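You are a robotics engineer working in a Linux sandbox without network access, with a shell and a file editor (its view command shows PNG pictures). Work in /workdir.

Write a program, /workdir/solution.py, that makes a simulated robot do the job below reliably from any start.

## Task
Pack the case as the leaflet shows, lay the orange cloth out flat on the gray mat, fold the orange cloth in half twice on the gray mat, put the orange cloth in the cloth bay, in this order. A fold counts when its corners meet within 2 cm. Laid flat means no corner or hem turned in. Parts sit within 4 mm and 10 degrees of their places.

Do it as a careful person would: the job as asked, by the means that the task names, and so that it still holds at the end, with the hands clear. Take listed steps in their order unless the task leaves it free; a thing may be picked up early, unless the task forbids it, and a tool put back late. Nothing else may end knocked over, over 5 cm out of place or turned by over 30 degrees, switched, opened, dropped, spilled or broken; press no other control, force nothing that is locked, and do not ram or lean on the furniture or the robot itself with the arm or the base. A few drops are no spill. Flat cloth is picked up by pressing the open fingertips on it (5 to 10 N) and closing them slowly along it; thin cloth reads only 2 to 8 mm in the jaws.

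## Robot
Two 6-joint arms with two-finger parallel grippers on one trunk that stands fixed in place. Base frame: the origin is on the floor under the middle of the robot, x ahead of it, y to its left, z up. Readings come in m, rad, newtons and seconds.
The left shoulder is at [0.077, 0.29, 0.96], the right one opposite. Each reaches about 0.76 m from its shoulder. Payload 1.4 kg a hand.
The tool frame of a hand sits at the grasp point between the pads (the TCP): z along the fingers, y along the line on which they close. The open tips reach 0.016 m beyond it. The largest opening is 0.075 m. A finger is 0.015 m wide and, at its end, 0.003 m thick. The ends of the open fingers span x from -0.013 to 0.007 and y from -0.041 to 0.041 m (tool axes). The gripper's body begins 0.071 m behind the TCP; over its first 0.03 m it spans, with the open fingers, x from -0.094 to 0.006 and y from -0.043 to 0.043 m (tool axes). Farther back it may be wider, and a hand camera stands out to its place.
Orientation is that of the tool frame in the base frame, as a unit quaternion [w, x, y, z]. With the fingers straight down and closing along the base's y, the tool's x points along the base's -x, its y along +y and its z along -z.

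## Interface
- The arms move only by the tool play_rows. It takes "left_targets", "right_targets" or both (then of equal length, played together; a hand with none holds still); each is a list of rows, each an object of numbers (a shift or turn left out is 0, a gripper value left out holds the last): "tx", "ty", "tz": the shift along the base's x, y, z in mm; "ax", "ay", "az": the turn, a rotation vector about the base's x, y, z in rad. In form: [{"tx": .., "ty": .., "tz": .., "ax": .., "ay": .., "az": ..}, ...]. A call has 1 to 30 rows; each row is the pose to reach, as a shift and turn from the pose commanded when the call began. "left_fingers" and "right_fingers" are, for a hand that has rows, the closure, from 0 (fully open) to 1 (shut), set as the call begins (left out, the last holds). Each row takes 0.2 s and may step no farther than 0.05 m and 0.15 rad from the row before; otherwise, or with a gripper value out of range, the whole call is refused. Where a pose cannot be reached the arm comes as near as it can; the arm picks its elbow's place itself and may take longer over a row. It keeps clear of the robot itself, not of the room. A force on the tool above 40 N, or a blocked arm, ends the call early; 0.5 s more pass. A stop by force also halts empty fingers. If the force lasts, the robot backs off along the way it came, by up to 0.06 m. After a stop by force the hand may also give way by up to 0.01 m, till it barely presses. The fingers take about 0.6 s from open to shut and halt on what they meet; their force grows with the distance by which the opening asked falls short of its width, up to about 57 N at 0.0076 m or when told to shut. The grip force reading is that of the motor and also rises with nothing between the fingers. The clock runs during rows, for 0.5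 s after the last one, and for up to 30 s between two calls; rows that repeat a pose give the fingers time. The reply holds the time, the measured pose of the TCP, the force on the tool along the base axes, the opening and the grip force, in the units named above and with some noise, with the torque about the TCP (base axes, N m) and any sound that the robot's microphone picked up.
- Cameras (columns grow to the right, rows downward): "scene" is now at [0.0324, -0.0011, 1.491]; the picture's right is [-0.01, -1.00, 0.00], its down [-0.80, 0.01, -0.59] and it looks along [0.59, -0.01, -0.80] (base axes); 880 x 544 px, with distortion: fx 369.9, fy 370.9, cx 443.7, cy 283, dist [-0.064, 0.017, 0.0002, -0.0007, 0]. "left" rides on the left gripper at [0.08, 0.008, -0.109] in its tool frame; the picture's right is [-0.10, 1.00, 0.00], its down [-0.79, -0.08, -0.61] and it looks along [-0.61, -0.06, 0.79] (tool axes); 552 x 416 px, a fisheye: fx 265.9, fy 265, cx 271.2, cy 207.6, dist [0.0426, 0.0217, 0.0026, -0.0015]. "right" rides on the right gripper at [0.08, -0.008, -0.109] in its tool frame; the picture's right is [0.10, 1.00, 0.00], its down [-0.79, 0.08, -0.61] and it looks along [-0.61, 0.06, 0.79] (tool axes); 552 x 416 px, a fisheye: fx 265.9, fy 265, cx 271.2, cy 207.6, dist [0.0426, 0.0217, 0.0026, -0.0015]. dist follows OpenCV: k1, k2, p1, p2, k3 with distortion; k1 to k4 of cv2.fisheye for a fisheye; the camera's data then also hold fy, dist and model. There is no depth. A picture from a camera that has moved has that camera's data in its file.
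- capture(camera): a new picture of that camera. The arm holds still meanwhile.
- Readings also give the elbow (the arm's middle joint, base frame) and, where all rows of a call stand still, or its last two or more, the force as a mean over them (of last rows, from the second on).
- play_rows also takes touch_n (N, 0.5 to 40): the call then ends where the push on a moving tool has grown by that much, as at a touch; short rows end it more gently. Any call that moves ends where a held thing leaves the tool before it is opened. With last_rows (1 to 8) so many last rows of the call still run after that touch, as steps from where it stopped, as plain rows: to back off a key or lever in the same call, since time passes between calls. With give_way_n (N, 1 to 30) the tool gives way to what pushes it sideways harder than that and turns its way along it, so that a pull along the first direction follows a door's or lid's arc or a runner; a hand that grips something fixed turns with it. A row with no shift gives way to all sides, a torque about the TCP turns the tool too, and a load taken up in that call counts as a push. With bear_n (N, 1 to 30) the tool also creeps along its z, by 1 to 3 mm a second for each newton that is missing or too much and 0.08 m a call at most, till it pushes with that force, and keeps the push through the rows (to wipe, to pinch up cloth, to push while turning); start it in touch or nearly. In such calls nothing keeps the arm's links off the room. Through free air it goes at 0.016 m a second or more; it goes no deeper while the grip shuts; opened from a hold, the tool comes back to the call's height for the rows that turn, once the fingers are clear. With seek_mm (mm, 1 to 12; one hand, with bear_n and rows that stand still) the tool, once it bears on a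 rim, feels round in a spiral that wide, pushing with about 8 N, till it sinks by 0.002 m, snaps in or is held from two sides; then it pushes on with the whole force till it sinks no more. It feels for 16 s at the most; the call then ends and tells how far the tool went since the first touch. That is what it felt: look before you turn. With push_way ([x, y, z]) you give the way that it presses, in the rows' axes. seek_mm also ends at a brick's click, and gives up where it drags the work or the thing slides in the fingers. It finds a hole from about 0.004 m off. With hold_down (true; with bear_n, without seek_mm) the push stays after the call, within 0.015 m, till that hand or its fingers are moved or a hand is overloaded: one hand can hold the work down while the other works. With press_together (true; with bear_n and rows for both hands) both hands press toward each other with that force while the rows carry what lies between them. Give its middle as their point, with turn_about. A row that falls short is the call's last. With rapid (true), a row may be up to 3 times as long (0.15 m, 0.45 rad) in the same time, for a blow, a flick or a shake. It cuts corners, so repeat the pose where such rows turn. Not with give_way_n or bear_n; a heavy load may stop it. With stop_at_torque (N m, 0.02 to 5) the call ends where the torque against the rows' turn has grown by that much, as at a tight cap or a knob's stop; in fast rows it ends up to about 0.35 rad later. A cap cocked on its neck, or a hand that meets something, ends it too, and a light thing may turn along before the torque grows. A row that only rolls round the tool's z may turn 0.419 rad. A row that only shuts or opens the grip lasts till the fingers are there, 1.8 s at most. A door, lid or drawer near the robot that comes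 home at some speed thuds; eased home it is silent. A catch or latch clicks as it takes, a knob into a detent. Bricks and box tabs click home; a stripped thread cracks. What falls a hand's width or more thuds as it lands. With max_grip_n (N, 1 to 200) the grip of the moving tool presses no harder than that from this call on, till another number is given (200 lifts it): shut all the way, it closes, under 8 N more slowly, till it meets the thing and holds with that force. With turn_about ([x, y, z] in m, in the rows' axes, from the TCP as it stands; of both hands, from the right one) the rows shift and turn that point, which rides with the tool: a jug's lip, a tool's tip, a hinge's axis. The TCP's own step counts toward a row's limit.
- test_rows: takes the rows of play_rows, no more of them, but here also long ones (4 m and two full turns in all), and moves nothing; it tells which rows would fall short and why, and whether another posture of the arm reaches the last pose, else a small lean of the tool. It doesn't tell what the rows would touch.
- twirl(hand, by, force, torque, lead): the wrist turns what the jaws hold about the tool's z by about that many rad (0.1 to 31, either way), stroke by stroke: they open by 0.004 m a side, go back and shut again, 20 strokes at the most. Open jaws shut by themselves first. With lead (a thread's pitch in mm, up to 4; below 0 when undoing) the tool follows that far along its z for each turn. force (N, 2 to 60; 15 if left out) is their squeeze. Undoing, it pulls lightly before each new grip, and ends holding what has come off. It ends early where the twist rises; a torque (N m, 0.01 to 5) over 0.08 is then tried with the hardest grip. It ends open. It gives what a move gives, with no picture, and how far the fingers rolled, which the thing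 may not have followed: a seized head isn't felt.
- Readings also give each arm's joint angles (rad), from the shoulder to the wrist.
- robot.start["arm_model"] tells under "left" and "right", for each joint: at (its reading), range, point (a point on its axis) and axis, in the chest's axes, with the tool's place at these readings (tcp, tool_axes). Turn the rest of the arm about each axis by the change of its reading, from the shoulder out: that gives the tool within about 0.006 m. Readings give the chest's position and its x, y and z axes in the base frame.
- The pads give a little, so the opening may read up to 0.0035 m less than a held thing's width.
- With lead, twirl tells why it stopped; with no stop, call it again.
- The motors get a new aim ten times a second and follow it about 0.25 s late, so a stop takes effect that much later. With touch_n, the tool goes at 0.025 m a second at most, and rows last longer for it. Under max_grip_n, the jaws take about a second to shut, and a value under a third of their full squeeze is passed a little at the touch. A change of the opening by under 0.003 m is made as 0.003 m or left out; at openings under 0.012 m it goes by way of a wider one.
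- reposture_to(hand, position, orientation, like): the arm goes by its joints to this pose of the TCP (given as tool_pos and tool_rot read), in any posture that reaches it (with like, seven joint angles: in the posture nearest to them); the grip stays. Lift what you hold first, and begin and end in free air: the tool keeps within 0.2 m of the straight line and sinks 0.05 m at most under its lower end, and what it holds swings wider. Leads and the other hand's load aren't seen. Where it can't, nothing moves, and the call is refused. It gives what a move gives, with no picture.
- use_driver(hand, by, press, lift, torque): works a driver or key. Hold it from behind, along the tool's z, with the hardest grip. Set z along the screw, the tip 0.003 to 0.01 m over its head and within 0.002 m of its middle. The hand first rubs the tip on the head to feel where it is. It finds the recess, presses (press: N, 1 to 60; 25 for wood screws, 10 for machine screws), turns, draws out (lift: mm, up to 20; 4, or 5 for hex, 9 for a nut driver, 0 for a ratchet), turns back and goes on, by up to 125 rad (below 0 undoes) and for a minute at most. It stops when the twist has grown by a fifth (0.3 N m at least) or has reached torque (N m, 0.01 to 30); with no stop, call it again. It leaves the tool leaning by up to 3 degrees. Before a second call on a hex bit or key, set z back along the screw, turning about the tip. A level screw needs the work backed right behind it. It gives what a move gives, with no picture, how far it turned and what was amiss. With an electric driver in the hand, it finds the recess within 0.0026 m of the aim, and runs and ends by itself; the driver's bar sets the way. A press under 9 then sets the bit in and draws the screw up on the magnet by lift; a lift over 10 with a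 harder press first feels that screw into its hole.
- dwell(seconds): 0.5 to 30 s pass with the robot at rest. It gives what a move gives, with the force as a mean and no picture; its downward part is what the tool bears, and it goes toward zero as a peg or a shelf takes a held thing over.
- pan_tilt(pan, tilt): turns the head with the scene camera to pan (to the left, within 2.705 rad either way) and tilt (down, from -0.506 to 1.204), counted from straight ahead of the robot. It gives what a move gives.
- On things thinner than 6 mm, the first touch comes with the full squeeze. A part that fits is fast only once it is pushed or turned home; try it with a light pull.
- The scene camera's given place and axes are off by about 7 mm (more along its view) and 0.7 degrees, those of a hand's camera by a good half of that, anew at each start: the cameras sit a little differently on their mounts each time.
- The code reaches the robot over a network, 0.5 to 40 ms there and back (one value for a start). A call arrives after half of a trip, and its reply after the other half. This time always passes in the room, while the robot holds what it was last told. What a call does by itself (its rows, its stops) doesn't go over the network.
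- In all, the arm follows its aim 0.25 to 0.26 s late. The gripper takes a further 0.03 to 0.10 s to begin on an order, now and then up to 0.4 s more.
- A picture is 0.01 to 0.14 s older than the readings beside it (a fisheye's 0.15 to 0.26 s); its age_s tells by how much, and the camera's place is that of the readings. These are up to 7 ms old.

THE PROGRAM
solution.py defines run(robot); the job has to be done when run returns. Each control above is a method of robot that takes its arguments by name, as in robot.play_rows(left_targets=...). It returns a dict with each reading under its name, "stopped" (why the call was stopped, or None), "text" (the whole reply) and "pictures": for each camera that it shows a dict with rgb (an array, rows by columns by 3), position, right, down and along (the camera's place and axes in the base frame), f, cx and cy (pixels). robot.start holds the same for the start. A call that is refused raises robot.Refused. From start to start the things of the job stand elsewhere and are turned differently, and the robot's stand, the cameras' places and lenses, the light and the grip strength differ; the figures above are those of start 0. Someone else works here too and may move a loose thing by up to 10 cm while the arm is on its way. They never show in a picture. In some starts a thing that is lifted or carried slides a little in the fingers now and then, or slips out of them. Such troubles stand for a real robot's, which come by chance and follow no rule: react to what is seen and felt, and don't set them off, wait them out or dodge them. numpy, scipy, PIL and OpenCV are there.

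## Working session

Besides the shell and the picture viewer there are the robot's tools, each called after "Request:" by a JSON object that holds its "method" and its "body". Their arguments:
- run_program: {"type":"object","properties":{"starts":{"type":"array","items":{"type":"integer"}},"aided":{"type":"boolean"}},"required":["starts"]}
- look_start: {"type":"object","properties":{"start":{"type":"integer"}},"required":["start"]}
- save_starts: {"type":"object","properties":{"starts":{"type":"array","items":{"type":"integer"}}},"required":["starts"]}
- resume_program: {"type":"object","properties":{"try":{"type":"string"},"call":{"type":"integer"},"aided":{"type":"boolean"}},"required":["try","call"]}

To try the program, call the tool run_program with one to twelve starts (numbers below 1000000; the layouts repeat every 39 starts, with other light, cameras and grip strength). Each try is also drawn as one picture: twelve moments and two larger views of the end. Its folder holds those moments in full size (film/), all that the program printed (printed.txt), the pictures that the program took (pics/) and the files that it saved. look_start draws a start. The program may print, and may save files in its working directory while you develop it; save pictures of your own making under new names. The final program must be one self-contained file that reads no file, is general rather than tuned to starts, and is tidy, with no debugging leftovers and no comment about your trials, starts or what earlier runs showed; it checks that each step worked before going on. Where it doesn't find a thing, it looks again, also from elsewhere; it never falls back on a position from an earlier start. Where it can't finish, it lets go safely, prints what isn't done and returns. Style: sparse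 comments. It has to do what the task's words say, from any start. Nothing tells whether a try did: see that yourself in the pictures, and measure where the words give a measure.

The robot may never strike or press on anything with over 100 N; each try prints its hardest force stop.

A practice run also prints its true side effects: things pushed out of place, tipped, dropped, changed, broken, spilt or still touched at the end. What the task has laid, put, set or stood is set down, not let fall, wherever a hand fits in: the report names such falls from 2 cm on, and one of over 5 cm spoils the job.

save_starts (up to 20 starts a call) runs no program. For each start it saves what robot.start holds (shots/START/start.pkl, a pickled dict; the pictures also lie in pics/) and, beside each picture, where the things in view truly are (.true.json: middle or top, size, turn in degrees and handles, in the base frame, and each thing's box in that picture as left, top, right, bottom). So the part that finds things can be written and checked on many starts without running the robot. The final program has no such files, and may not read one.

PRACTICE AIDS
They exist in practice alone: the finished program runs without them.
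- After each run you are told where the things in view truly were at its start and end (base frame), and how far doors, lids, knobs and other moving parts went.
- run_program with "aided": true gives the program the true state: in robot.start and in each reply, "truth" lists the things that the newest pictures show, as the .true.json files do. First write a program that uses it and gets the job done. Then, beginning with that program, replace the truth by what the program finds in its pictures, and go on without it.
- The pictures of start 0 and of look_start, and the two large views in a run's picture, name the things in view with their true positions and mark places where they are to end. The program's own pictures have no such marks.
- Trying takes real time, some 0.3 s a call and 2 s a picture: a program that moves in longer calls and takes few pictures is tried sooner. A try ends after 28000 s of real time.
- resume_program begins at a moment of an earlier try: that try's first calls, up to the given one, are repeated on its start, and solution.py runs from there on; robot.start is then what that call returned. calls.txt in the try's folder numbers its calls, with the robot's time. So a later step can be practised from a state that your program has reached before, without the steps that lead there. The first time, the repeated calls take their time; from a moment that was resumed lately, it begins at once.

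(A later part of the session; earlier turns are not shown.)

```bash
cd /workdir && cat src/m_main.py && wc -l src/*.py
```

```text
def run(robot):
    rig, packer, job = Rig(robot), None, None
    try:
        views = rig.calibrate()
        packer = Packer(rig)
        packer.do(views)
        checkpoint('packed', rig)  # DEV
        T0[0] = _now[0]  # DEV
        rig.park([rig.right], OPEN)
        job = ClothJob(rig, [part.body()[::3] for part in packer.parts])
        job.do()
        print("The case is packed and the cloth lies folded in its bay."
              + " Its corners may miss each other by more than 2 cm." * job.doubtful)
    except (Setback, Unfinished, robot.Refused) as reason:
        log(traceback.format_exc())  # DEV
        loose = [row[0] for step in LEAFLET for row in step] if packer is None else [
            part.name for part in packer.parts if not part.packed]
        print("Stopped: %s. Not done: %sthe cloth." % (reason, "".join("the %s, " % name for name in loose)))
        with contextlib.suppress(Setback, Unfinished, robot.Refused):
            if job:
                job.hands.clear()
            elif packer:
                packer.give_up()
   249 src/a_geom.py
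   268 src/b_edges.py
   420 src/c_arm.py
   131 src/d_parts.py
   170 src/e_find.py
   157 src/f_plan.py
   439 src/g_pack.py
   198 src/h_pinch.py
   163 src/i_outline.py
   253 src/j_cloth.py
   264 src/k_spread.py
   260 src/l_fold.py
    25 src/m_main.py
  2997 total
```

```bash
cd /workdir && cat /tmp/ext.py; for r in 053 054 057; do echo == $r; python3 /tmp/ext.py $r; done 2>&1 | cut -c1-220
```

```text
import sys,re,glob,ast,numpy as np
rows=[]
for run in sys.argv[1:]:
  for d in sorted(glob.glob('runs/%s_*'%run)):
    order=None;ex=[];on=False
    for l in open(d+'/log.txt'):
        m=re.match(r'\[(\d+) \d+s\] (.*?) ?TRUE open (\S+) top \S+ corners (.*)',l)
        if m:
            c=np.array(ast.literal_eval(m[4])); note=m[2].strip(); last=c
            if on and note=='arrived': arr=c[order]-c[order[0]]; lb=c[order[0]]
            if on and note=='' and len(ex)>1: r=c[order]-c[order[0]]; fin=r; moved=c[order[0]][1]-lb[1]
        elif 'checkpoint flat' in l:
            k=np.argsort(last[:,0]); near=k[:2][np.argsort(last[k[:2],1])]; far=k[2:][np.argsort(last[k[2:],1])]; order=[far[1],near[1],near[0],far[0]]
        elif 'checkpoint f1' in l: on=True; ex=[]
        elif 'extent' in l: ex.append([float(v) for v in l.split('[')[-1].strip()[:-1].split()])
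        elif on and ' area' in l and len(ex)>1:
            hem=ex[0][1]; L=[hem-e[0] for e in ex]; pulls=sum(min(1.8*(v-125),16) for v in L[1:] if 1<v-125<30)
            rows.append((fin[2,1]+fin[3,1],'%-12s L %-26s pulls %2d arr RT %4d,z%2d RB %4d,z%2d -> RT %3d RB %3d LBmoved %d  %s'%(d[5:],' '.join('%.0f'%v for v in L),pulls,arr[2,1],arr[2,2],arr[3,1],arr[3,2],fin[2,1],fin[3,1],moved,l.strip().split('[')[-1] if l.strip().endswith(']') else ''))); on=False
for r in sorted(rows): print(r[1])
== 053
053_start7   L 144 126                    pulls  0 arr RT  -20,z30 RB   -9,z24 -> RT  -9 RB  -6 LBmoved -1  126 119 141 124]
053_start35  L 148 130 127 123            pulls 13 arr RT  -42,z33 RB  -47,z27 -> RT  -4 RB  -9 LBmoved 1  137 136 133 135]
053_start11  L 143 124                    pulls  0 arr RT  -37,z35 RB  -50,z26 -> RT  -4 RB  -8 LBmoved 0  140 133 128 128]
053_start1   L 144 125                    pulls  0 arr RT    5,z10 RB  -15,z35 -> RT   1 RB  -7 LBmoved 0  137 134 128 128]
053_start0   L 148 128 125                pulls  5 arr RT    6,z15 RB  -46,z38 -> RT   3 RB   0 LBmoved 0  136 136 114 132]
053_start8   L 144 128 121                pulls  6 arr RT  -20,z37 RB  -25,z38 -> RT   7 RB  -2 LBmoved 0  141 134 133 127]
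053_start32  L 144 125                    pulls  0 arr RT  -28,z41 RB  -28,z38 -> RT   8 RB  -1 LBmoved 0  137 136 134 134]
053_start19  L 140 123                    pulls  0 arr RT    8,z26 RB    2,z30 -> RT   7 RB   2 LBmoved 1  136 143 120 135]
053_start1   L 144 129 123                pulls  7 arr RT   10,z12 RB    3,z31 -> RT   6 RB   5 LBmoved 0  137 131 132 132]
053_start4   L 143 128 124                pulls  5 arr RT    4,z35 RB  -33,z23 -> RT  16 RB   3 LBmoved -2  140 135 118 138]
053_start25  L 142 125                    pulls  0 arr RT  -43,z41 RB  -41,z40 -> RT  12 RB  10 LBmoved 0  138 151 123 131]
053_start33  L 137 117                    pulls  0 arr RT  -14,z54 RB  -37,z42 -> RT  16 RB  12 LBmoved 1  138 142 114 134]
053_start25  L 136 121                    pulls  0 arr RT   -5,z49 RB  -48,z32 -> RT  26 RB  28 LBmoved 1  138 148 122 143]
== 054
054_start62  L 125 121                    pulls  0 arr RT  -50,z38 RB  -59,z39 -> RT  -6 RB  -9 LBmoved 0  131 133 133 130]
054_start57  L 143 129 126 125            pulls  9 arr RT  -40,z32 RB  -41,z28 -> RT  -4 RB -10 LBmoved 0  134 132 134 129]
054_start55  L 144 137 126 125            pulls 18 arr RT   -3,z26 RB  -12,z29 -> RT  -3 RB -10 LBmoved 0  137 124 136 130]
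054_start56  L 145 132 126 126            pulls 15 arr RT  -10,z43 RB  -23,z42 -> RT   7 RB  -9 LBmoved 0  141 133 129 137]
054_start58  L 148 136 124                pulls 16 arr RT   -7,z35 RB  -17,z24 -> RT   7 RB  -8 LBmoved 0  133 119 138 119]
054_start59  L 138 124                    pulls  0 arr RT  -37,z40 RB  -34,z34 -> RT   5 RB  -3 LBmoved -1  137 131 141 126]
054_start54  L 140 129 127 126            pulls 11 arr RT  -15,z37 RB  -35,z38 -> RT  11 RB  -4 LBmoved 0  133 138 123 140]
054_start53  L 141 129 127 124            pulls 10 arr RT  -22,z42 RB  -29,z41 -> RT  11 RB  -1 LBmoved 0  136 136 128 139]
054_start52  L 138 126 125                pulls  2 arr RT  -20,z35 RB  -21,z34 -> RT  10 RB   1 LBmoved 1  134 136 129 138]
054_start61  L 136 125                    pulls  0 arr RT  -32,z54 RB  -41,z51 -> RT  11 RB   7 LBmoved 2  136 135 128 134]
054_start60  L 145 129 124                pulls  6 arr RT  -24,z46 RB  -23,z41 -> RT  15 RB   9 LBmoved 0  139 136 126 139]
== 057
057_start32  L 149 131 124                pulls 10 arr RT   -8,z43 RB  -32,z16 -> RT   8 RB -29 LBmoved 0  126 131 117 123]
057_start33  L 140 126 123                pulls  2 arr RT  -24,z44 RB  -41,z42 -> RT   2 RB  -9 LBmoved 0  134 131 133 135]
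057_start35  L 141 129 126                pulls  7 arr RT  -35,z41 RB  -36,z32 -> RT   6 RB  -1 LBmoved 3  135 133 136 129]
057_start0   L 137 129 122                pulls  6 arr RT  -17,z44 RB  -32,z43 -> RT   4 RB   6 LBmoved 13  135 136 129 132]
057_start25  L 145 132 126                pulls 12 arr RT  -18,z30 RB  -37,z37 -> RT   7 RB   3 LBmoved 0  138 136 130 131]
057_start1   L 142 132 124                pulls 12 arr RT  -18,z41 RB  -24,z47 -> RT   9 RB   4 LBmoved 0  137 136 130 132]
057_start4   L 140 128 123                pulls  5 arr RT  -32,z30 RB  -35,z23 -> RT  10 RB   3 LBmoved 1  137 135 128 134]
057_start14  L 142 129 126                pulls  6 arr RT   15,z 5 RB  -11,z26 -> RT  14 RB   2 LBmoved 0  138 137 128 120]
057_start7   L 140 129 126                pulls  7 arr RT  -13,z49 RB  -39,z45 -> RT  23 RB   7 LBmoved 0  133 132 127 141]
```

```bash
cd /workdir && cat src/j_cloth.py src/h_pinch.py
```

```text
SIDE, FROM_HEM, FROM_SIDE = 0.265, 0.023, 0.012
EMPTY, FRICTION, PINCH_N, SWING_Z = 0.0006, 0.9, 7.0, 0.89
# The most that a ridge of one layer reads in the jaws, squeezed hard and lightly.
SINGLE = (0.00185, 0.00215)


def curve(start, end, height, shape):
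    """Points from the start to the end, by rows of the share of the way and the share of the height."""
    runs, heights = np.array(shape, float).T
    return start + np.outer(runs, end - start) + np.outer(heights * height, UP)


RISING = ((0, 0), (0, 0.12), (0.1, 0.4), (0.3, 0.7), (0.6, 0.95), (1, 1))
TRAILING = ((0, 1), (0, 0.91), (0.17, 0.82), (0.35, 0.71), (0.57, 0.53), (0.8, 0.32), (1.07, 0.11), (1.06, 0.08), (1, 0))
OVERTURNING = (*TRAILING[:6], (0.88, 0.24), (0.8, 0.15), (0.66, 0.06), (0.6, 0))
TURNING = ((0, 0), (0.08, 0.25), (0.24, 0.62), (0.42, 0.94), (0.58, 1), (0.74, 0.72), (0.9, 0.3), (1, 0))


class Grip:
    """Where to pinch a corner so that the ridge in the fingers runs along its hem to the next corner, or the last."""

    def __init__(self, corner, onward):
        self.along = unit(corner.inward + (1 if onward else -1) * np.cross(corner.inward, UP))
        self.into = unit(corner.inward - (1 if onward else -1) * np.cross(corner.inward, UP))
        self.point = corner.point + FROM_HEM * self.into + FROM_SIDE * self.along


class Hands:
    """Both hands' ways with the cloth."""

    def __init__(self, rig, bodies):
        guard = np.mgrid[0.176:0.177, -0.44:0.441:0.011, TABLE_Z:0.9:0.012].reshape(3, -1).T
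        self.rig, self.site, self.room = rig, rig.site, Room(rig.site, [guard, *bodies])
        self.arms = (rig.left, rig.right)
        self.mat = rig.site.poses["mat"][:3, 3] + TABLE_Z * UP
        self.outline, self.wary = None, True

    def rise(self, arm):
        """Lifts a hand straight till it is high enough to swing, and if need be toward the middle of its reach."""
        for height, aside in ((0.03, 0.0), (0.03, 0.5), (0.05, 0.4), (0.05, 0.4), (0.03, 1.0), (0.05, 0.4), (0.05, 0.0)):
            if arm.at[2] > SWING_Z:
                return
            with contextlib.suppress(Unfinished):
                easy = (arm.base + (0.3, -0.15 * arm.side, 0) - arm.at) * (1, 1, 0)
                self.rig.move(arm, [shifted(arm.T, height * (UP + aside * unit(easy)))], rest=1)
        if arm.at[2] < SWING_Z - 0.03:
            raise Unfinished("the %s hand can't be lifted" % arm.name)

    def passing(self, goals):
        """In which order both hands had best swing to these poses, and how far apart the arms stay then."""
        paths = {arm: [arm.aimed, *self.rig.swing(arm, goals[arm])] for arm in self.arms}
        apart = arms_apart(*(balls_of(arm, np.array([arm.true_at(q) for q in path])) for arm, path in paths.items()))
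        rows = np.minimum(np.arange(1, max(apart.shape))[:, None], np.array(apart.shape) - 1)
        left, right = self.arms
        options = [([(left, right)], apart[tuple(rows.T)].min()),
                   ([(left,), (right,)], min(apart[1:, 0].min(), apart[-1].min())),
                   ([(right,), (left,)], min(apart[0, 1:].min(), apart[:, -1].min()))]
        log('   passing', np.array([o[1] for o in options]))  # DEV
        return max(options, key=lambda option: min(option[1], 0.02))

    def swing(self, goals, opening):
        """Swings the hands to poses; hands that would meet on the way first draw apart."""
        for _ in range(3):
            order, room = self.passing(goals) if len(goals) == 2 else ([goals], np.inf)
            between = (self.rig.left.at - self.rig.right.at) * (1, 1, 0)
            if room > 0.008 or norm(between) > 0.25:
                break
            for arm in self.arms:
                with contextlib.suppress(Unfinished):
                    self.rig.move(arm, [shifted(arm.T, 0.03 * arm.side * unit(between) + 0.01 * UP)], rest=1)
        return next(filter(None, (self.rig.go({arm: goals[arm] for arm in arms}, opening) for arms in order)), None)

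    def stand_by(self, arms):
        """Sends the hands to the sides of the mat, where their cameras look at it."""
        for arm in arms:
            self.rise(arm)
        grid = combined((-0.9, -0.6, -0.3, 0, 0.3, 0.6, 0.9), LEANS, ROLLS)
        cost = np.sum(((grid - (0, 0.6, 0)) / (0.6, 0.2, 0.7)) ** 2, 1)
        posts = [Stances(arm, vec(min(self.mat[0], 0.38), self.mat[1] + 0.28 * arm.side, 1.0),
                         grid - (arm.side * np.pi / 2, 0, 0), cost) for arm in arms]
        if goals := {post.arm: post.T[0] for post in posts if norm(post.arm.at - post.T[0, :3, 3]) > 0.03}:
            self.swing(goals, OPEN)

    def survey(self):
        """The cloth's outline; unless it lies on the mat, with the arms out of the way and from more than one side."""
        self.rig.face(self.mat - (0, 0.06, 0))
        self.outline = Outline(self.rig.scene(), self.site)
        for aside in (-0.3, 0.15):
            if not self.outline.on_mat(0.05):
                self.rig.park(self.arms)
                self.rig.face(self.mat + (0, aside, 0))
                self.outline = max(self.outline, Outline(self.rig.scene(), self.site), key=lambda outline: outline.area)
        self.truth = true_cloth(self.rig)  # DEV
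        log('area %.3f' % (self.outline.area / SIDE ** 2), ' '.join('%s(%d,%d a%d f%.1f)' % ('x' if self.truth is None or self.truth[0] is None or (d := np.linalg.norm((self.truth[0] - c.point)[:, :2], axis=1)).min() > 0.01 else d.argmin(), *(c.point - self.mat)[:2] * 1000, np.degrees(c.angle), c.flaw) for c in self.outline.corners), (sides_of(q) * 1000).astype(int) if (q := self.outline.quad()) else '')  # DEV
        return self.outline

    def look_from_the_sides(self):
        self.stand_by(self.arms)
        self.outline.compare([Outline(self.rig.look(arm), self.site) for arm in self.arms])
        log('parallax', [int(c.parallax * 1000) for c in self.outline.corners])  # DEV

    @staticmethod
    def check(stopped):
        if stopped:
            raise Setback(stopped)

    def bear(self, handling, k, steps, opening=None, push=0.0):
        """Presses down near one of the points, by steps of a shift for each hand and a force."""
        self.rig.play({arm: [pressing(arm, handling.pose(arm, k, shifts.get(arm, 0) - 0.002 * UP), push - newtons * UP)
                             for shifts, newtons in steps] for arm in handling.arms}, opening, free=False)

    def glide(self, routes, newtons, pinning=()):
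        """Slides the pressing fingers through their poses, pushing ahead by what friction holds them back."""
        counts, paths = np.max([self.rig.counts(poses, 0.009) for poses in routes.values()], 0), {}
        for arm, poses in routes.items():
            rows = [(nudged(T, share * gap(T, on)), unit(gap(T, on)[:3]))
                    for T, on, count in zip(poses, poses[1:], counts) for share in np.arange(1, count + 1) / count]
            force = PINCH_N + 1 if arm in pinning else newtons
            paths[arm] = [pressing(arm, shifted(T, -0.002 * UP), force * (FRICTION * way - UP))
                          for T, way in rows + [rows[-1], rows[-1], (poses[-1], 0.0)]]
        self.rig.play(paths, free=False)
        for a, poses in routes.items(): log('  slid', a.name, (gap(poses[0], a.T)[:3] * 1000).round(), (gap(poses[0], poses[-1])[:3] * 1000).round(), a.force)  # DEV

    def slide(self, handling, k, shifts, newtons=3.0):
        routes = {arm: [handling.pose(arm, k), handling.pose(arm, k, shift)] for arm, shift in shifts.items()}
        self.glide(routes, newtons, handling.helpers)
        handling.shift(shifts)

    def come_down(self, handling):
        """Goes down to the first points, unless the cloth no longer lies there as it was seen."""
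        rig, arms = self.rig, handling.arms
        self.check(not handling.feasible and "the cloth is out of reach")
        log('press', [(a.name, ((handling.routes[a][0] - self.mat) * 1000).astype(int)[:2].tolist(), handling.angles[a][0].round(2).tolist(), handling.angles[a][-1].round(2).tolist()) for a in arms], 'cost', handling.cost)  # DEV
        if idle := [arm for arm in self.arms if arm not in arms and arm.at[0] > 0.15]:
            rig.park(idle)
        openings = {arm: handling.opening * (arm not in handling.helpers) for arm in arms}
        self.check(self.swing(handling.above(self.room, 0, 0.17, 0.06), openings))
        self.check(rig.play(rig.lines({arm: [T] for arm, T in handling.above(self.room, 0, 0.09).items()}, 0.03, 1)))
        change = max(self.outline.mismatch(rig.look(arm), handling.routes[arm][0], 0.05) for arm in arms)
        log('  change', change)  # DEV
        self.wary = not self.wary or change < 0.3
        self.check(not self.wary and "the cloth was moved")
        self.check(rig.play(rig.lines({arm: [handling.pose(arm, 0, height * UP) for height in (0.03, 0.012, 0.005)]
                                       for arm in arms}, 0.03, 1)))

    def press(self, handling, newtons):
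        self.come_down(handling)
        self.bear(handling, 0, [({}, newtons * share) for share in (0, 0.5, 1, 1)])
        for a in handling.arms: log('  pressed', a.name, 'miss', (gap(handling.pose(a, 0), a.T) * 1000).round(1)[:3], 'F', a.force)  # DEV
        peek(self, 'pressed', handling.arms)  # DEV

    def pinch(self, handling):
        """Takes up a ridge of the top layer."""
        self.press(handling, PINCH_N)
        self.bear(handling, 0, [({}, PINCH_N)], 0.0)
        self.test_grip(handling, {})

    def plough(self, handling, thickness, push, pinned=None, thickest=OPEN):
        """Takes up all layers at a side: the outer finger, skimming the mat, closes on the inner one at the first point.

        If a point is to be pinned, the other hand bears on it meanwhile, so that the layers don't shift."""
        arm, wide, inward = handling.arms[0], handling.opening, handling.into
        self.check(not handling.feasible and "the cloth is out of reach")
        openings = np.r_[np.linspace(wide, 0.0125, round((wide - 0.0125) / 0.009) + 1), 0]
        stance = handling.angles[arm][0]
        rolls = lowering(stance[0], -inward) * thickness / np.maximum(openings - 0.0015, 0.012)
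        stance[2] = rolls[0]
        if pinned is not None:
            handling.assist(self.room, next(other for other in self.arms if other is not arm), pinned)
        handling.shift({arm: -wide / 2 * inward})
        self.press(handling, PINCH_N)
        own = handling.only(arm)
        for opening, stance[2] in zip(openings[1:], rolls[1:]):
            self.bear(own, 0, [({arm: (wide - opening) / 2 * inward}, PINCH_N)], opening, push * inward)
            peek(self, 'closing', handling.arms)  # DEV
        handling.shift({arm: wide / 2 * inward})
        for helper in handling.helpers:
            peek(self, 'held', handling.arms)  # DEV
            self.withdraw(handling.only(helper))
        handling.arms = [arm]
        self.test_grip(handling, {arm: -inward}, SINGLE, thickest)

    def test_grip(self, handling, outward, thinnest=(EMPTY, EMPTY), thickest=OPEN):
        self.rig.play(self.rig.lines(handling.poses([0], 0.001 * UP), rest=1), free=False)
        for a in handling.arms: log('  shut', a.name, a.width, a.squeeze)  # DEV
        peek(self, 'shut', handling.arms)  # DEV
        if not all(thinnest[bool(arm.squeeze < 35)] < arm.width < thickest for arm in handling.arms):
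            self.open_out(handling, 0, outward)
            self.withdraw(handling, 0)
            raise Setback("the cloth was not pinched")

    def carry(self, handling, first=1, last=None, step=0.025, free=True):
        """Follows the routes; after a stop, from the next point on."""
        last = handling.count - 1 if last is None else last
        self.check(not handling.feasible and "the way is out of reach")
        for _ in range(3):
            stopped = self.rig.play(self.rig.lines(handling.poses(range(first, last + 1)), step, 1), free=free)
            for a in handling.arms: log('  carried', a.name, a.width, a.squeeze, 'miss', (gap(handling.pose(a, last), a.T) * 1000).round(1)[:3], 'F', a.force)  # DEV
            if not stopped:
                return
            nearest = np.argmin(sum(np.linalg.norm(handling.routes[arm] - arm.at, axis=1) for arm in handling.arms))
            first = int(np.clip(nearest + 1, first, last))
        raise Setback(stopped)

    def land(self, handling, k, newtons):
        """Presses down on what lies under one of the points."""
        for arm in handling.arms:
            point, roll = handling.routes[arm][k], handling.angles[arm][k, 2]
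            handling.shift({arm: (self.site.floor(point) + arm.width / 2 * abs(np.sin(roll)) - point[2]) * UP})
        self.bear(handling, k, [({}, 0), ({}, newtons)])

    def open_out(self, handling, k, outward, newtons=3.0):
        """Bears down and opens so that the outer fingers alone move, which draws the ridges flat."""
        self.land(handling, k, newtons)
        shifts = {arm: way * handling.opening / 2 for arm, way in outward.items()}
        for share in (0.5, 1):
            step = {arm: shift * share for arm, shift in shifts.items()}
            self.bear(handling, k, [(step, newtons)], handling.opening * share)
        handling.shift(shifts)
        peek(self, 'opened', handling.arms)  # DEV

    def sweep(self, handling):
        """Lets go of a hem that was turned over, stands the fingers up around its flap and strokes that out."""
        (arm,), rig = handling.arms, self.rig
        ahead, rolled = unit(handling.slides[arm] * (1, 1, 0)), handling.pose(arm, -1)
        aside = rolled[:3, 1] * np.sign(rolled[2, 1]) * (abs(rolled[2, 1]) > 0.2)
        for opening in (0.012, 0.024):
            rig.play(rig.lines({arm: [shifted(rolled, opening / 2 * aside)]}), opening, free=False)
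        peek(self, 'let go', handling.arms)  # DEV
        handling.angles[arm][-1, 2] = 0.0
        rig.play(rig.lines({arm: [handling.pose(arm, -1, 0.004 * ahead * norm(aside) + 0.001 * UP)]}, rest=1), free=False)
        peek(self, 'upright', handling.arms)  # DEV
        handling.shift(handling.slides)
        self.carry(handling, handling.count - 1, step=0.01)
        peek(self, 'swept', handling.arms)  # DEV

    def withdraw(self, handling, k=-1):
        rig, arms = self.rig, handling.arms
        near, far = handling.above(self.room, k, 0.09), handling.above(self.room, k, 0.17, 0.06)
        rig.play(rig.lines({arm: [handling.pose(arm, k, 0.03 * UP), near[arm], far[arm]] for arm in arms}))
        self.stand_by(arms)

    def clear(self):
        """From wherever they stand, the hands set down what they hold and go back."""
        rig = self.rig
        if holding := [arm for arm in self.arms if EMPTY < arm.width < 0.009]:
            with contextlib.suppress(Unfinished):
                rig.play(rig.lines({arm: [shifted(arm.T, min(self.site.floor(arm.at) + 0.035 - arm.at[2], 0) * UP)]
                                    for arm in holding}))
            rig.hold(holding, JAWS)
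        self.stand_by(self.arms)


NIB, JAWS = vec(0.0, 0.0, 0.014), 0.03
STIFFNESS = vec(75, 75, 75, 15, 15, 15)
# The hand as balls (tool x, y, z, radius), and the arm's as shares of its links (link, share, radius).
HAND_BALLS = np.array([(x, y, -0.085, 0.026) for x in (-0.076, -0.044, -0.012) for y in (-0.032, 0.0, 0.032)]
                      + [(-0.044, 0, -0.135, 0.04), (-0.03, 0, -0.045, 0.038), (-0.008, 0, -0.008, 0.022),
                         (0.045, 0, -0.118, 0.01), (0.086, 0, -0.116, 0.016)])
ARM_BALLS = ((0, 0.3, 0.055), (0, 0.65, 0.055), (1, 0.0, 0.055), (1, 0.35, 0.045), (1, 0.7, 0.045), (2, 0.0, 0.05),
             (2, 1.0, 0.053))
RADII = np.r_[HAND_BALLS[:, 3], [ball[2] for ball in ARM_BALLS]].astype(np.float32)
LEANS, ROLLS = (-0.3, -0.15, 0.0, 0.15, 0.3, 0.45, 0.6, 0.72), (-0.5, -0.25, 0.0, 0.25, 0.5)


def combined(*values):
    return np.array(list(itertools.product(*values)))


def heading_of(way):
    return float(np.arctan2(way[1], way[0]))


def towards(angle):
    return vec(np.cos(angle), np.sin(angle), 0.0)


def nib_poses(point, angles):
    """For rows of yaw, lean and roll: the tool's poses that have the lowest edge of the shut fingertips at the point."""
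    R = Rotation.from_euler("ZYX", np.reshape(angles, (-1, 3)) * (1, -1, -1)).as_matrix() @ DOWN
    T = np.tile(np.eye(4), (len(R), 1, 1))
    T[:, :3, :3] = R
    T[:, :3, 3] = point - R @ NIB - (R[:, 2] @ (FINGER_FACE[:2] - NIB).T).min(1)[:, None] * UP
    return T


def lowering(yaw, way):
    """The sign of the roll that lowers the finger on this side."""
    return np.sign(towards(yaw + np.pi / 2) @ way)


def balls_of(arm, T):
    """The middles of the balls that stand for the arm, for each of the tool's poses."""
    joints = arm.chain.postures(T)[2]
    links = [joints[:, k] * (1 - share) + joints[:, k + 1] * share for k, share, _ in ARM_BALLS]
    hand = HAND_BALLS[:, :3] @ T[:, :3, :3].transpose(0, 2, 1) + T[:, None, :3, 3]
    return np.concatenate([hand, np.stack(links, 1)], 1).astype(np.float32)


def arms_apart(first, second):
    """The least gap between two arms, for each pose of the one with each of the other."""
    a, b = first.reshape(-1, 3) - first[0, 0], second.reshape(-1, 3) - first[0, 0]
    distance = np.sqrt(np.maximum(dot(a, a)[:, None] + dot(b, b) - 2 * a @ b.T, 0))
    return (distance.reshape(len(first), len(RADII), len(second), -1) - RADII[:, None, None] - RADII).min((1, 3))


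class Stances:
    """How a hand can come to have its tips at a point and slide on: rows of yaw, lean and roll, each with a cost."""

    def __init__(self, arm, point, angles, cost, slide=None, coming=()):
        self.arm, self.point, self.coming = arm, point, coming
        self.slides = [np.zeros(3)] + ([] if slide is None else [slide])
        margin = np.min([self._margins(nib_poses(point + slide, angles)) for slide in self.slides], 0)
        cost = cost + 0.4 * (np.maximum(0.3 - margin, 0) / 0.25) ** 2
        keep = np.flatnonzero(margin > 0.07)
        keep = keep[np.argsort(cost[keep])][:120]
        self.angles, self.T, self.cost = angles[keep], nib_poses(point, angles)[keep], cost[keep]

    def _margins(self, T):
        q, bend, _ = self.arm.chain.postures(T)
        q, limits = q - self.arm.errors[:6], self.arm.chain.limits
        return np.minimum(np.minimum(q - limits[:, 0], limits[:, 1] - q).min(1), bend - 0.34)

    def sound(self, k, room, opening, rise):
        near, poses = room.around(self.point, 0.3), [shifted(self.T[k], slide) for slide in self.slides]
        passed = (nudged(T, gap(T, poses[0]) * share) for T in self.coming for share in (0.33, 0.67))
        return (all(room.clearance(T, opening, near)[0] > 0.009 and room.over_case(T, opening) and self.arm.ease(T) > 0
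                    for T in poses) and all(room.clearance(T, 0.0, near)[0] > 0.006 for T in passed)
                and (not rise or self.arm.ease(shifted(poses[-1], rise * UP)) > -0.03))


def best_stances(choices, room, opening, rise=0.0):
    """The cheapest stance of each hand that keeps it clear of the room and the other arm, and the cost of them."""
    if not all(len(choice.cost) for choice in choices):
        return None, np.inf
    total = choices[0].cost[:, None] + (choices[1].cost if len(choices) > 1 else 0.0)
    if len(choices) > 1:
        apart = arms_apart(*(balls_of(choice.arm, choice.T) for choice in choices))
        total = np.where(apart > 0.02, total + (np.maximum(0.045 - apart, 0) / 0.02) ** 2, np.inf)
    while np.isfinite(total.min()):
        picks = np.unravel_index(np.argmin(total), total.shape)
        unsound = [n for n, choice in enumerate(choices) if not choice.sound(picks[n], room, opening, rise)]
        if not unsound:
            return [choice.angles[k] for choice, k in zip(choices, picks)], float(total.min())
        for n in unsound:
            np.moveaxis(total, n, 0)[picks[n]] = np.inf
    return None, np.inf


class Handling:
    """How one or two hands pinch the cloth at the first of their points and carry it through the others.

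    closings are the headings along which the fingers should close, turns how far the cloth has turned at each point;
    held gives the stances of hands that hold it already, slides how far they go on from the last point, and dips, for
    each point, toward which side and how far they should roll."""

    def __init__(self, room, routes, closings=None, turns=None, held=None, slides=None, opening=JAWS, slack=0.45,
                 rolls=ROLLS, dips=None):
        self.arms, self.opening, self.slides, self.cost = list(routes), opening, slides or {}, np.inf
        self.routes = {arm: np.array(route) for arm, route in routes.items()}
        self.count, self.helpers = len(self.routes[self.arms[0]]), []
        self.rolls, self.dips = np.array(rolls), np.zeros((self.count, 3)) if dips is None else dips
        self.turns = turns or {arm: np.zeros(self.count) for arm in self.arms}
        starts = [([held[arm] for arm in self.arms], 0.0)] if held else self._starts(room, closings, slack)
        for first, cost in starts:
            angles, cost = self._follow(room, first, cost)
            if cost < self.cost:
                self.cost, self.angles = cost, {arm: np.array(angles)[:, n] for n, arm in enumerate(self.arms)}

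    @property
    def feasible(self):
        return bool(np.isfinite(self.cost))

    def _wanted(self, yaw, k):
        return vec(yaw, 0, towards(yaw + np.pi / 2) @ self.dips[k])

    def _starts(self, room, closings, slack):
        grid = combined(np.linspace(-slack, slack, 7), LEANS, (0.0,))
        cost = (grid[:, 0] / slack) ** 2 + (grid[:, 1] / 0.9) ** 2
        slides = self.slides if self.count == 1 else {}
        choices = [[Stances(arm, self.routes[arm][0], grid + self._wanted(wrap(closings[arm] + turn), 0), cost,
                            slides.get(arm)) for turn in (-np.pi / 2, np.pi / 2)] for arm in self.arms]
        return sorted((best_stances(both, room, self.opening, 0.03) for both in itertools.product(*choices)),
                      key=lambda start: start[1])

    def _follow(self, room, first, total):
        angles = [first]
        for k in range(1, self.count):
            if total >= self.cost:
                return None, np.inf
            choices, last = [], k == self.count - 1
            for n, arm in enumerate(self.arms):
                wanted, before = self._wanted(first[n][0] + self.turns[arm][k], k), angles[-1][n]
                steps = np.r_[-0.8, -0.4, -0.2, 0, 0.2, 0.4, 0.8, wanted[0] - before[0] + vec(-0.3, -0.15, 0, 0.15, 0.3)]
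                options = combined(before[0] + steps[np.abs(steps) < 1.1], LEANS, wanted[2] + self.rolls)
                change = options - before - (self.turns[arm][k] - self.turns[arm][k - 1], 0, 0)
                cost = ((options - wanted) / ((0.25, 0.8, 0.1) if last else (0.8, 1.0, 0.7))) ** 2 + (change / 0.9) ** 2
                slide, coming = self.slides.get(arm) if last else None, nib_poses(self.routes[arm][k - 1], before)
                choices.append(Stances(arm, self.routes[arm][k], options, cost.sum(1), slide, coming))
            picks, cost = best_stances(choices, room, self.opening if last else 0.0, 0.03 * last)
            angles.append(picks)
            total += cost * (1 if last else 1 / self.count)
        return angles, total

    def assist(self, room, arm, point):
        """Adds the other hand, to bear on a point while this one takes hold, if there is room for it."""
        grid = combined(np.linspace(-1.2, 1.2, 9), LEANS, arm.side * vec(0.45, 0.6))
        # The pose commanded for pressing lies nearer to the trunk, and is refused if the camera would touch that.
        commanded = (arm.chain.forward(pressing(arm, T, -8 * UP))[0] for T in nib_poses(point, grid))
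        grid = grid[[apply(T, HAND_BALLS[-1, :3])[0] > 0.205 for T in commanded]]
        cost = np.sum((grid - arm.side * vec(0.6, 0, 0.6)) ** 2, 1)
        choices = [Stances(own, self.routes[own][0], self.angles[own][:1], np.zeros(1)) for own in self.arms]
        picks = best_stances([*choices, Stances(arm, point, grid, cost)], room, self.opening, 0.03)[0]
        if picks:
            self.arms, self.helpers = [*self.arms, arm], [arm]
            self.routes[arm], self.angles[arm] = point[None], picks[-1][None]

    def only(self, arm):
        own = copy.copy(self)
        own.arms = [arm]
        return own

    def shift(self, shifts):
        for arm, shift in shifts.items():
            self.routes[arm] = self.routes[arm] + shift

    def pose(self, arm, k, shift=0.0):
        return nib_poses(self.routes[arm][k] + shift, self.angles[arm][k])[0]

    def poses(self, keys, shift=0.0):
        return {arm: [self.pose(arm, k, shift) for k in keys] for arm in self.arms}

    def above(self, room, k, height, back=0.0):
        """Poses over one of the points, drawn back toward the shoulders, turned as little as may be from those there."""
        grid = combined((-0.3, 0, 0.3), LEANS, ROLLS)
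        choices = []
        for arm in self.arms:
            options = grid + (self.angles[arm][k][0], 0, 0)
            way = (self.routes[arm][k] - arm.base) * (1, 1, 0)
            point = self.routes[arm][k] + height * UP - unit(way) * np.clip(norm(way) - 0.27, 0, back)
            choices.append(Stances(arm, point, options, np.sum((options - self.angles[arm][k]) ** 2, 1) / 0.2))
        picks = best_stances(choices, room, self.opening)[0] or [self.angles[arm][k] for arm in self.arms]
        return {choice.arm: nib_poses(choice.point, row)[0] for choice, row in zip(choices, picks)}


def pressing(arm, T, force):
    """Joint angles to command so that the tool at this pose pushes with that force."""
    q = arm.joints_for(T, arm.aimed)[0]
    return q + force @ arm.chain.forward(q)[1][:3] / STIFFNESS
```

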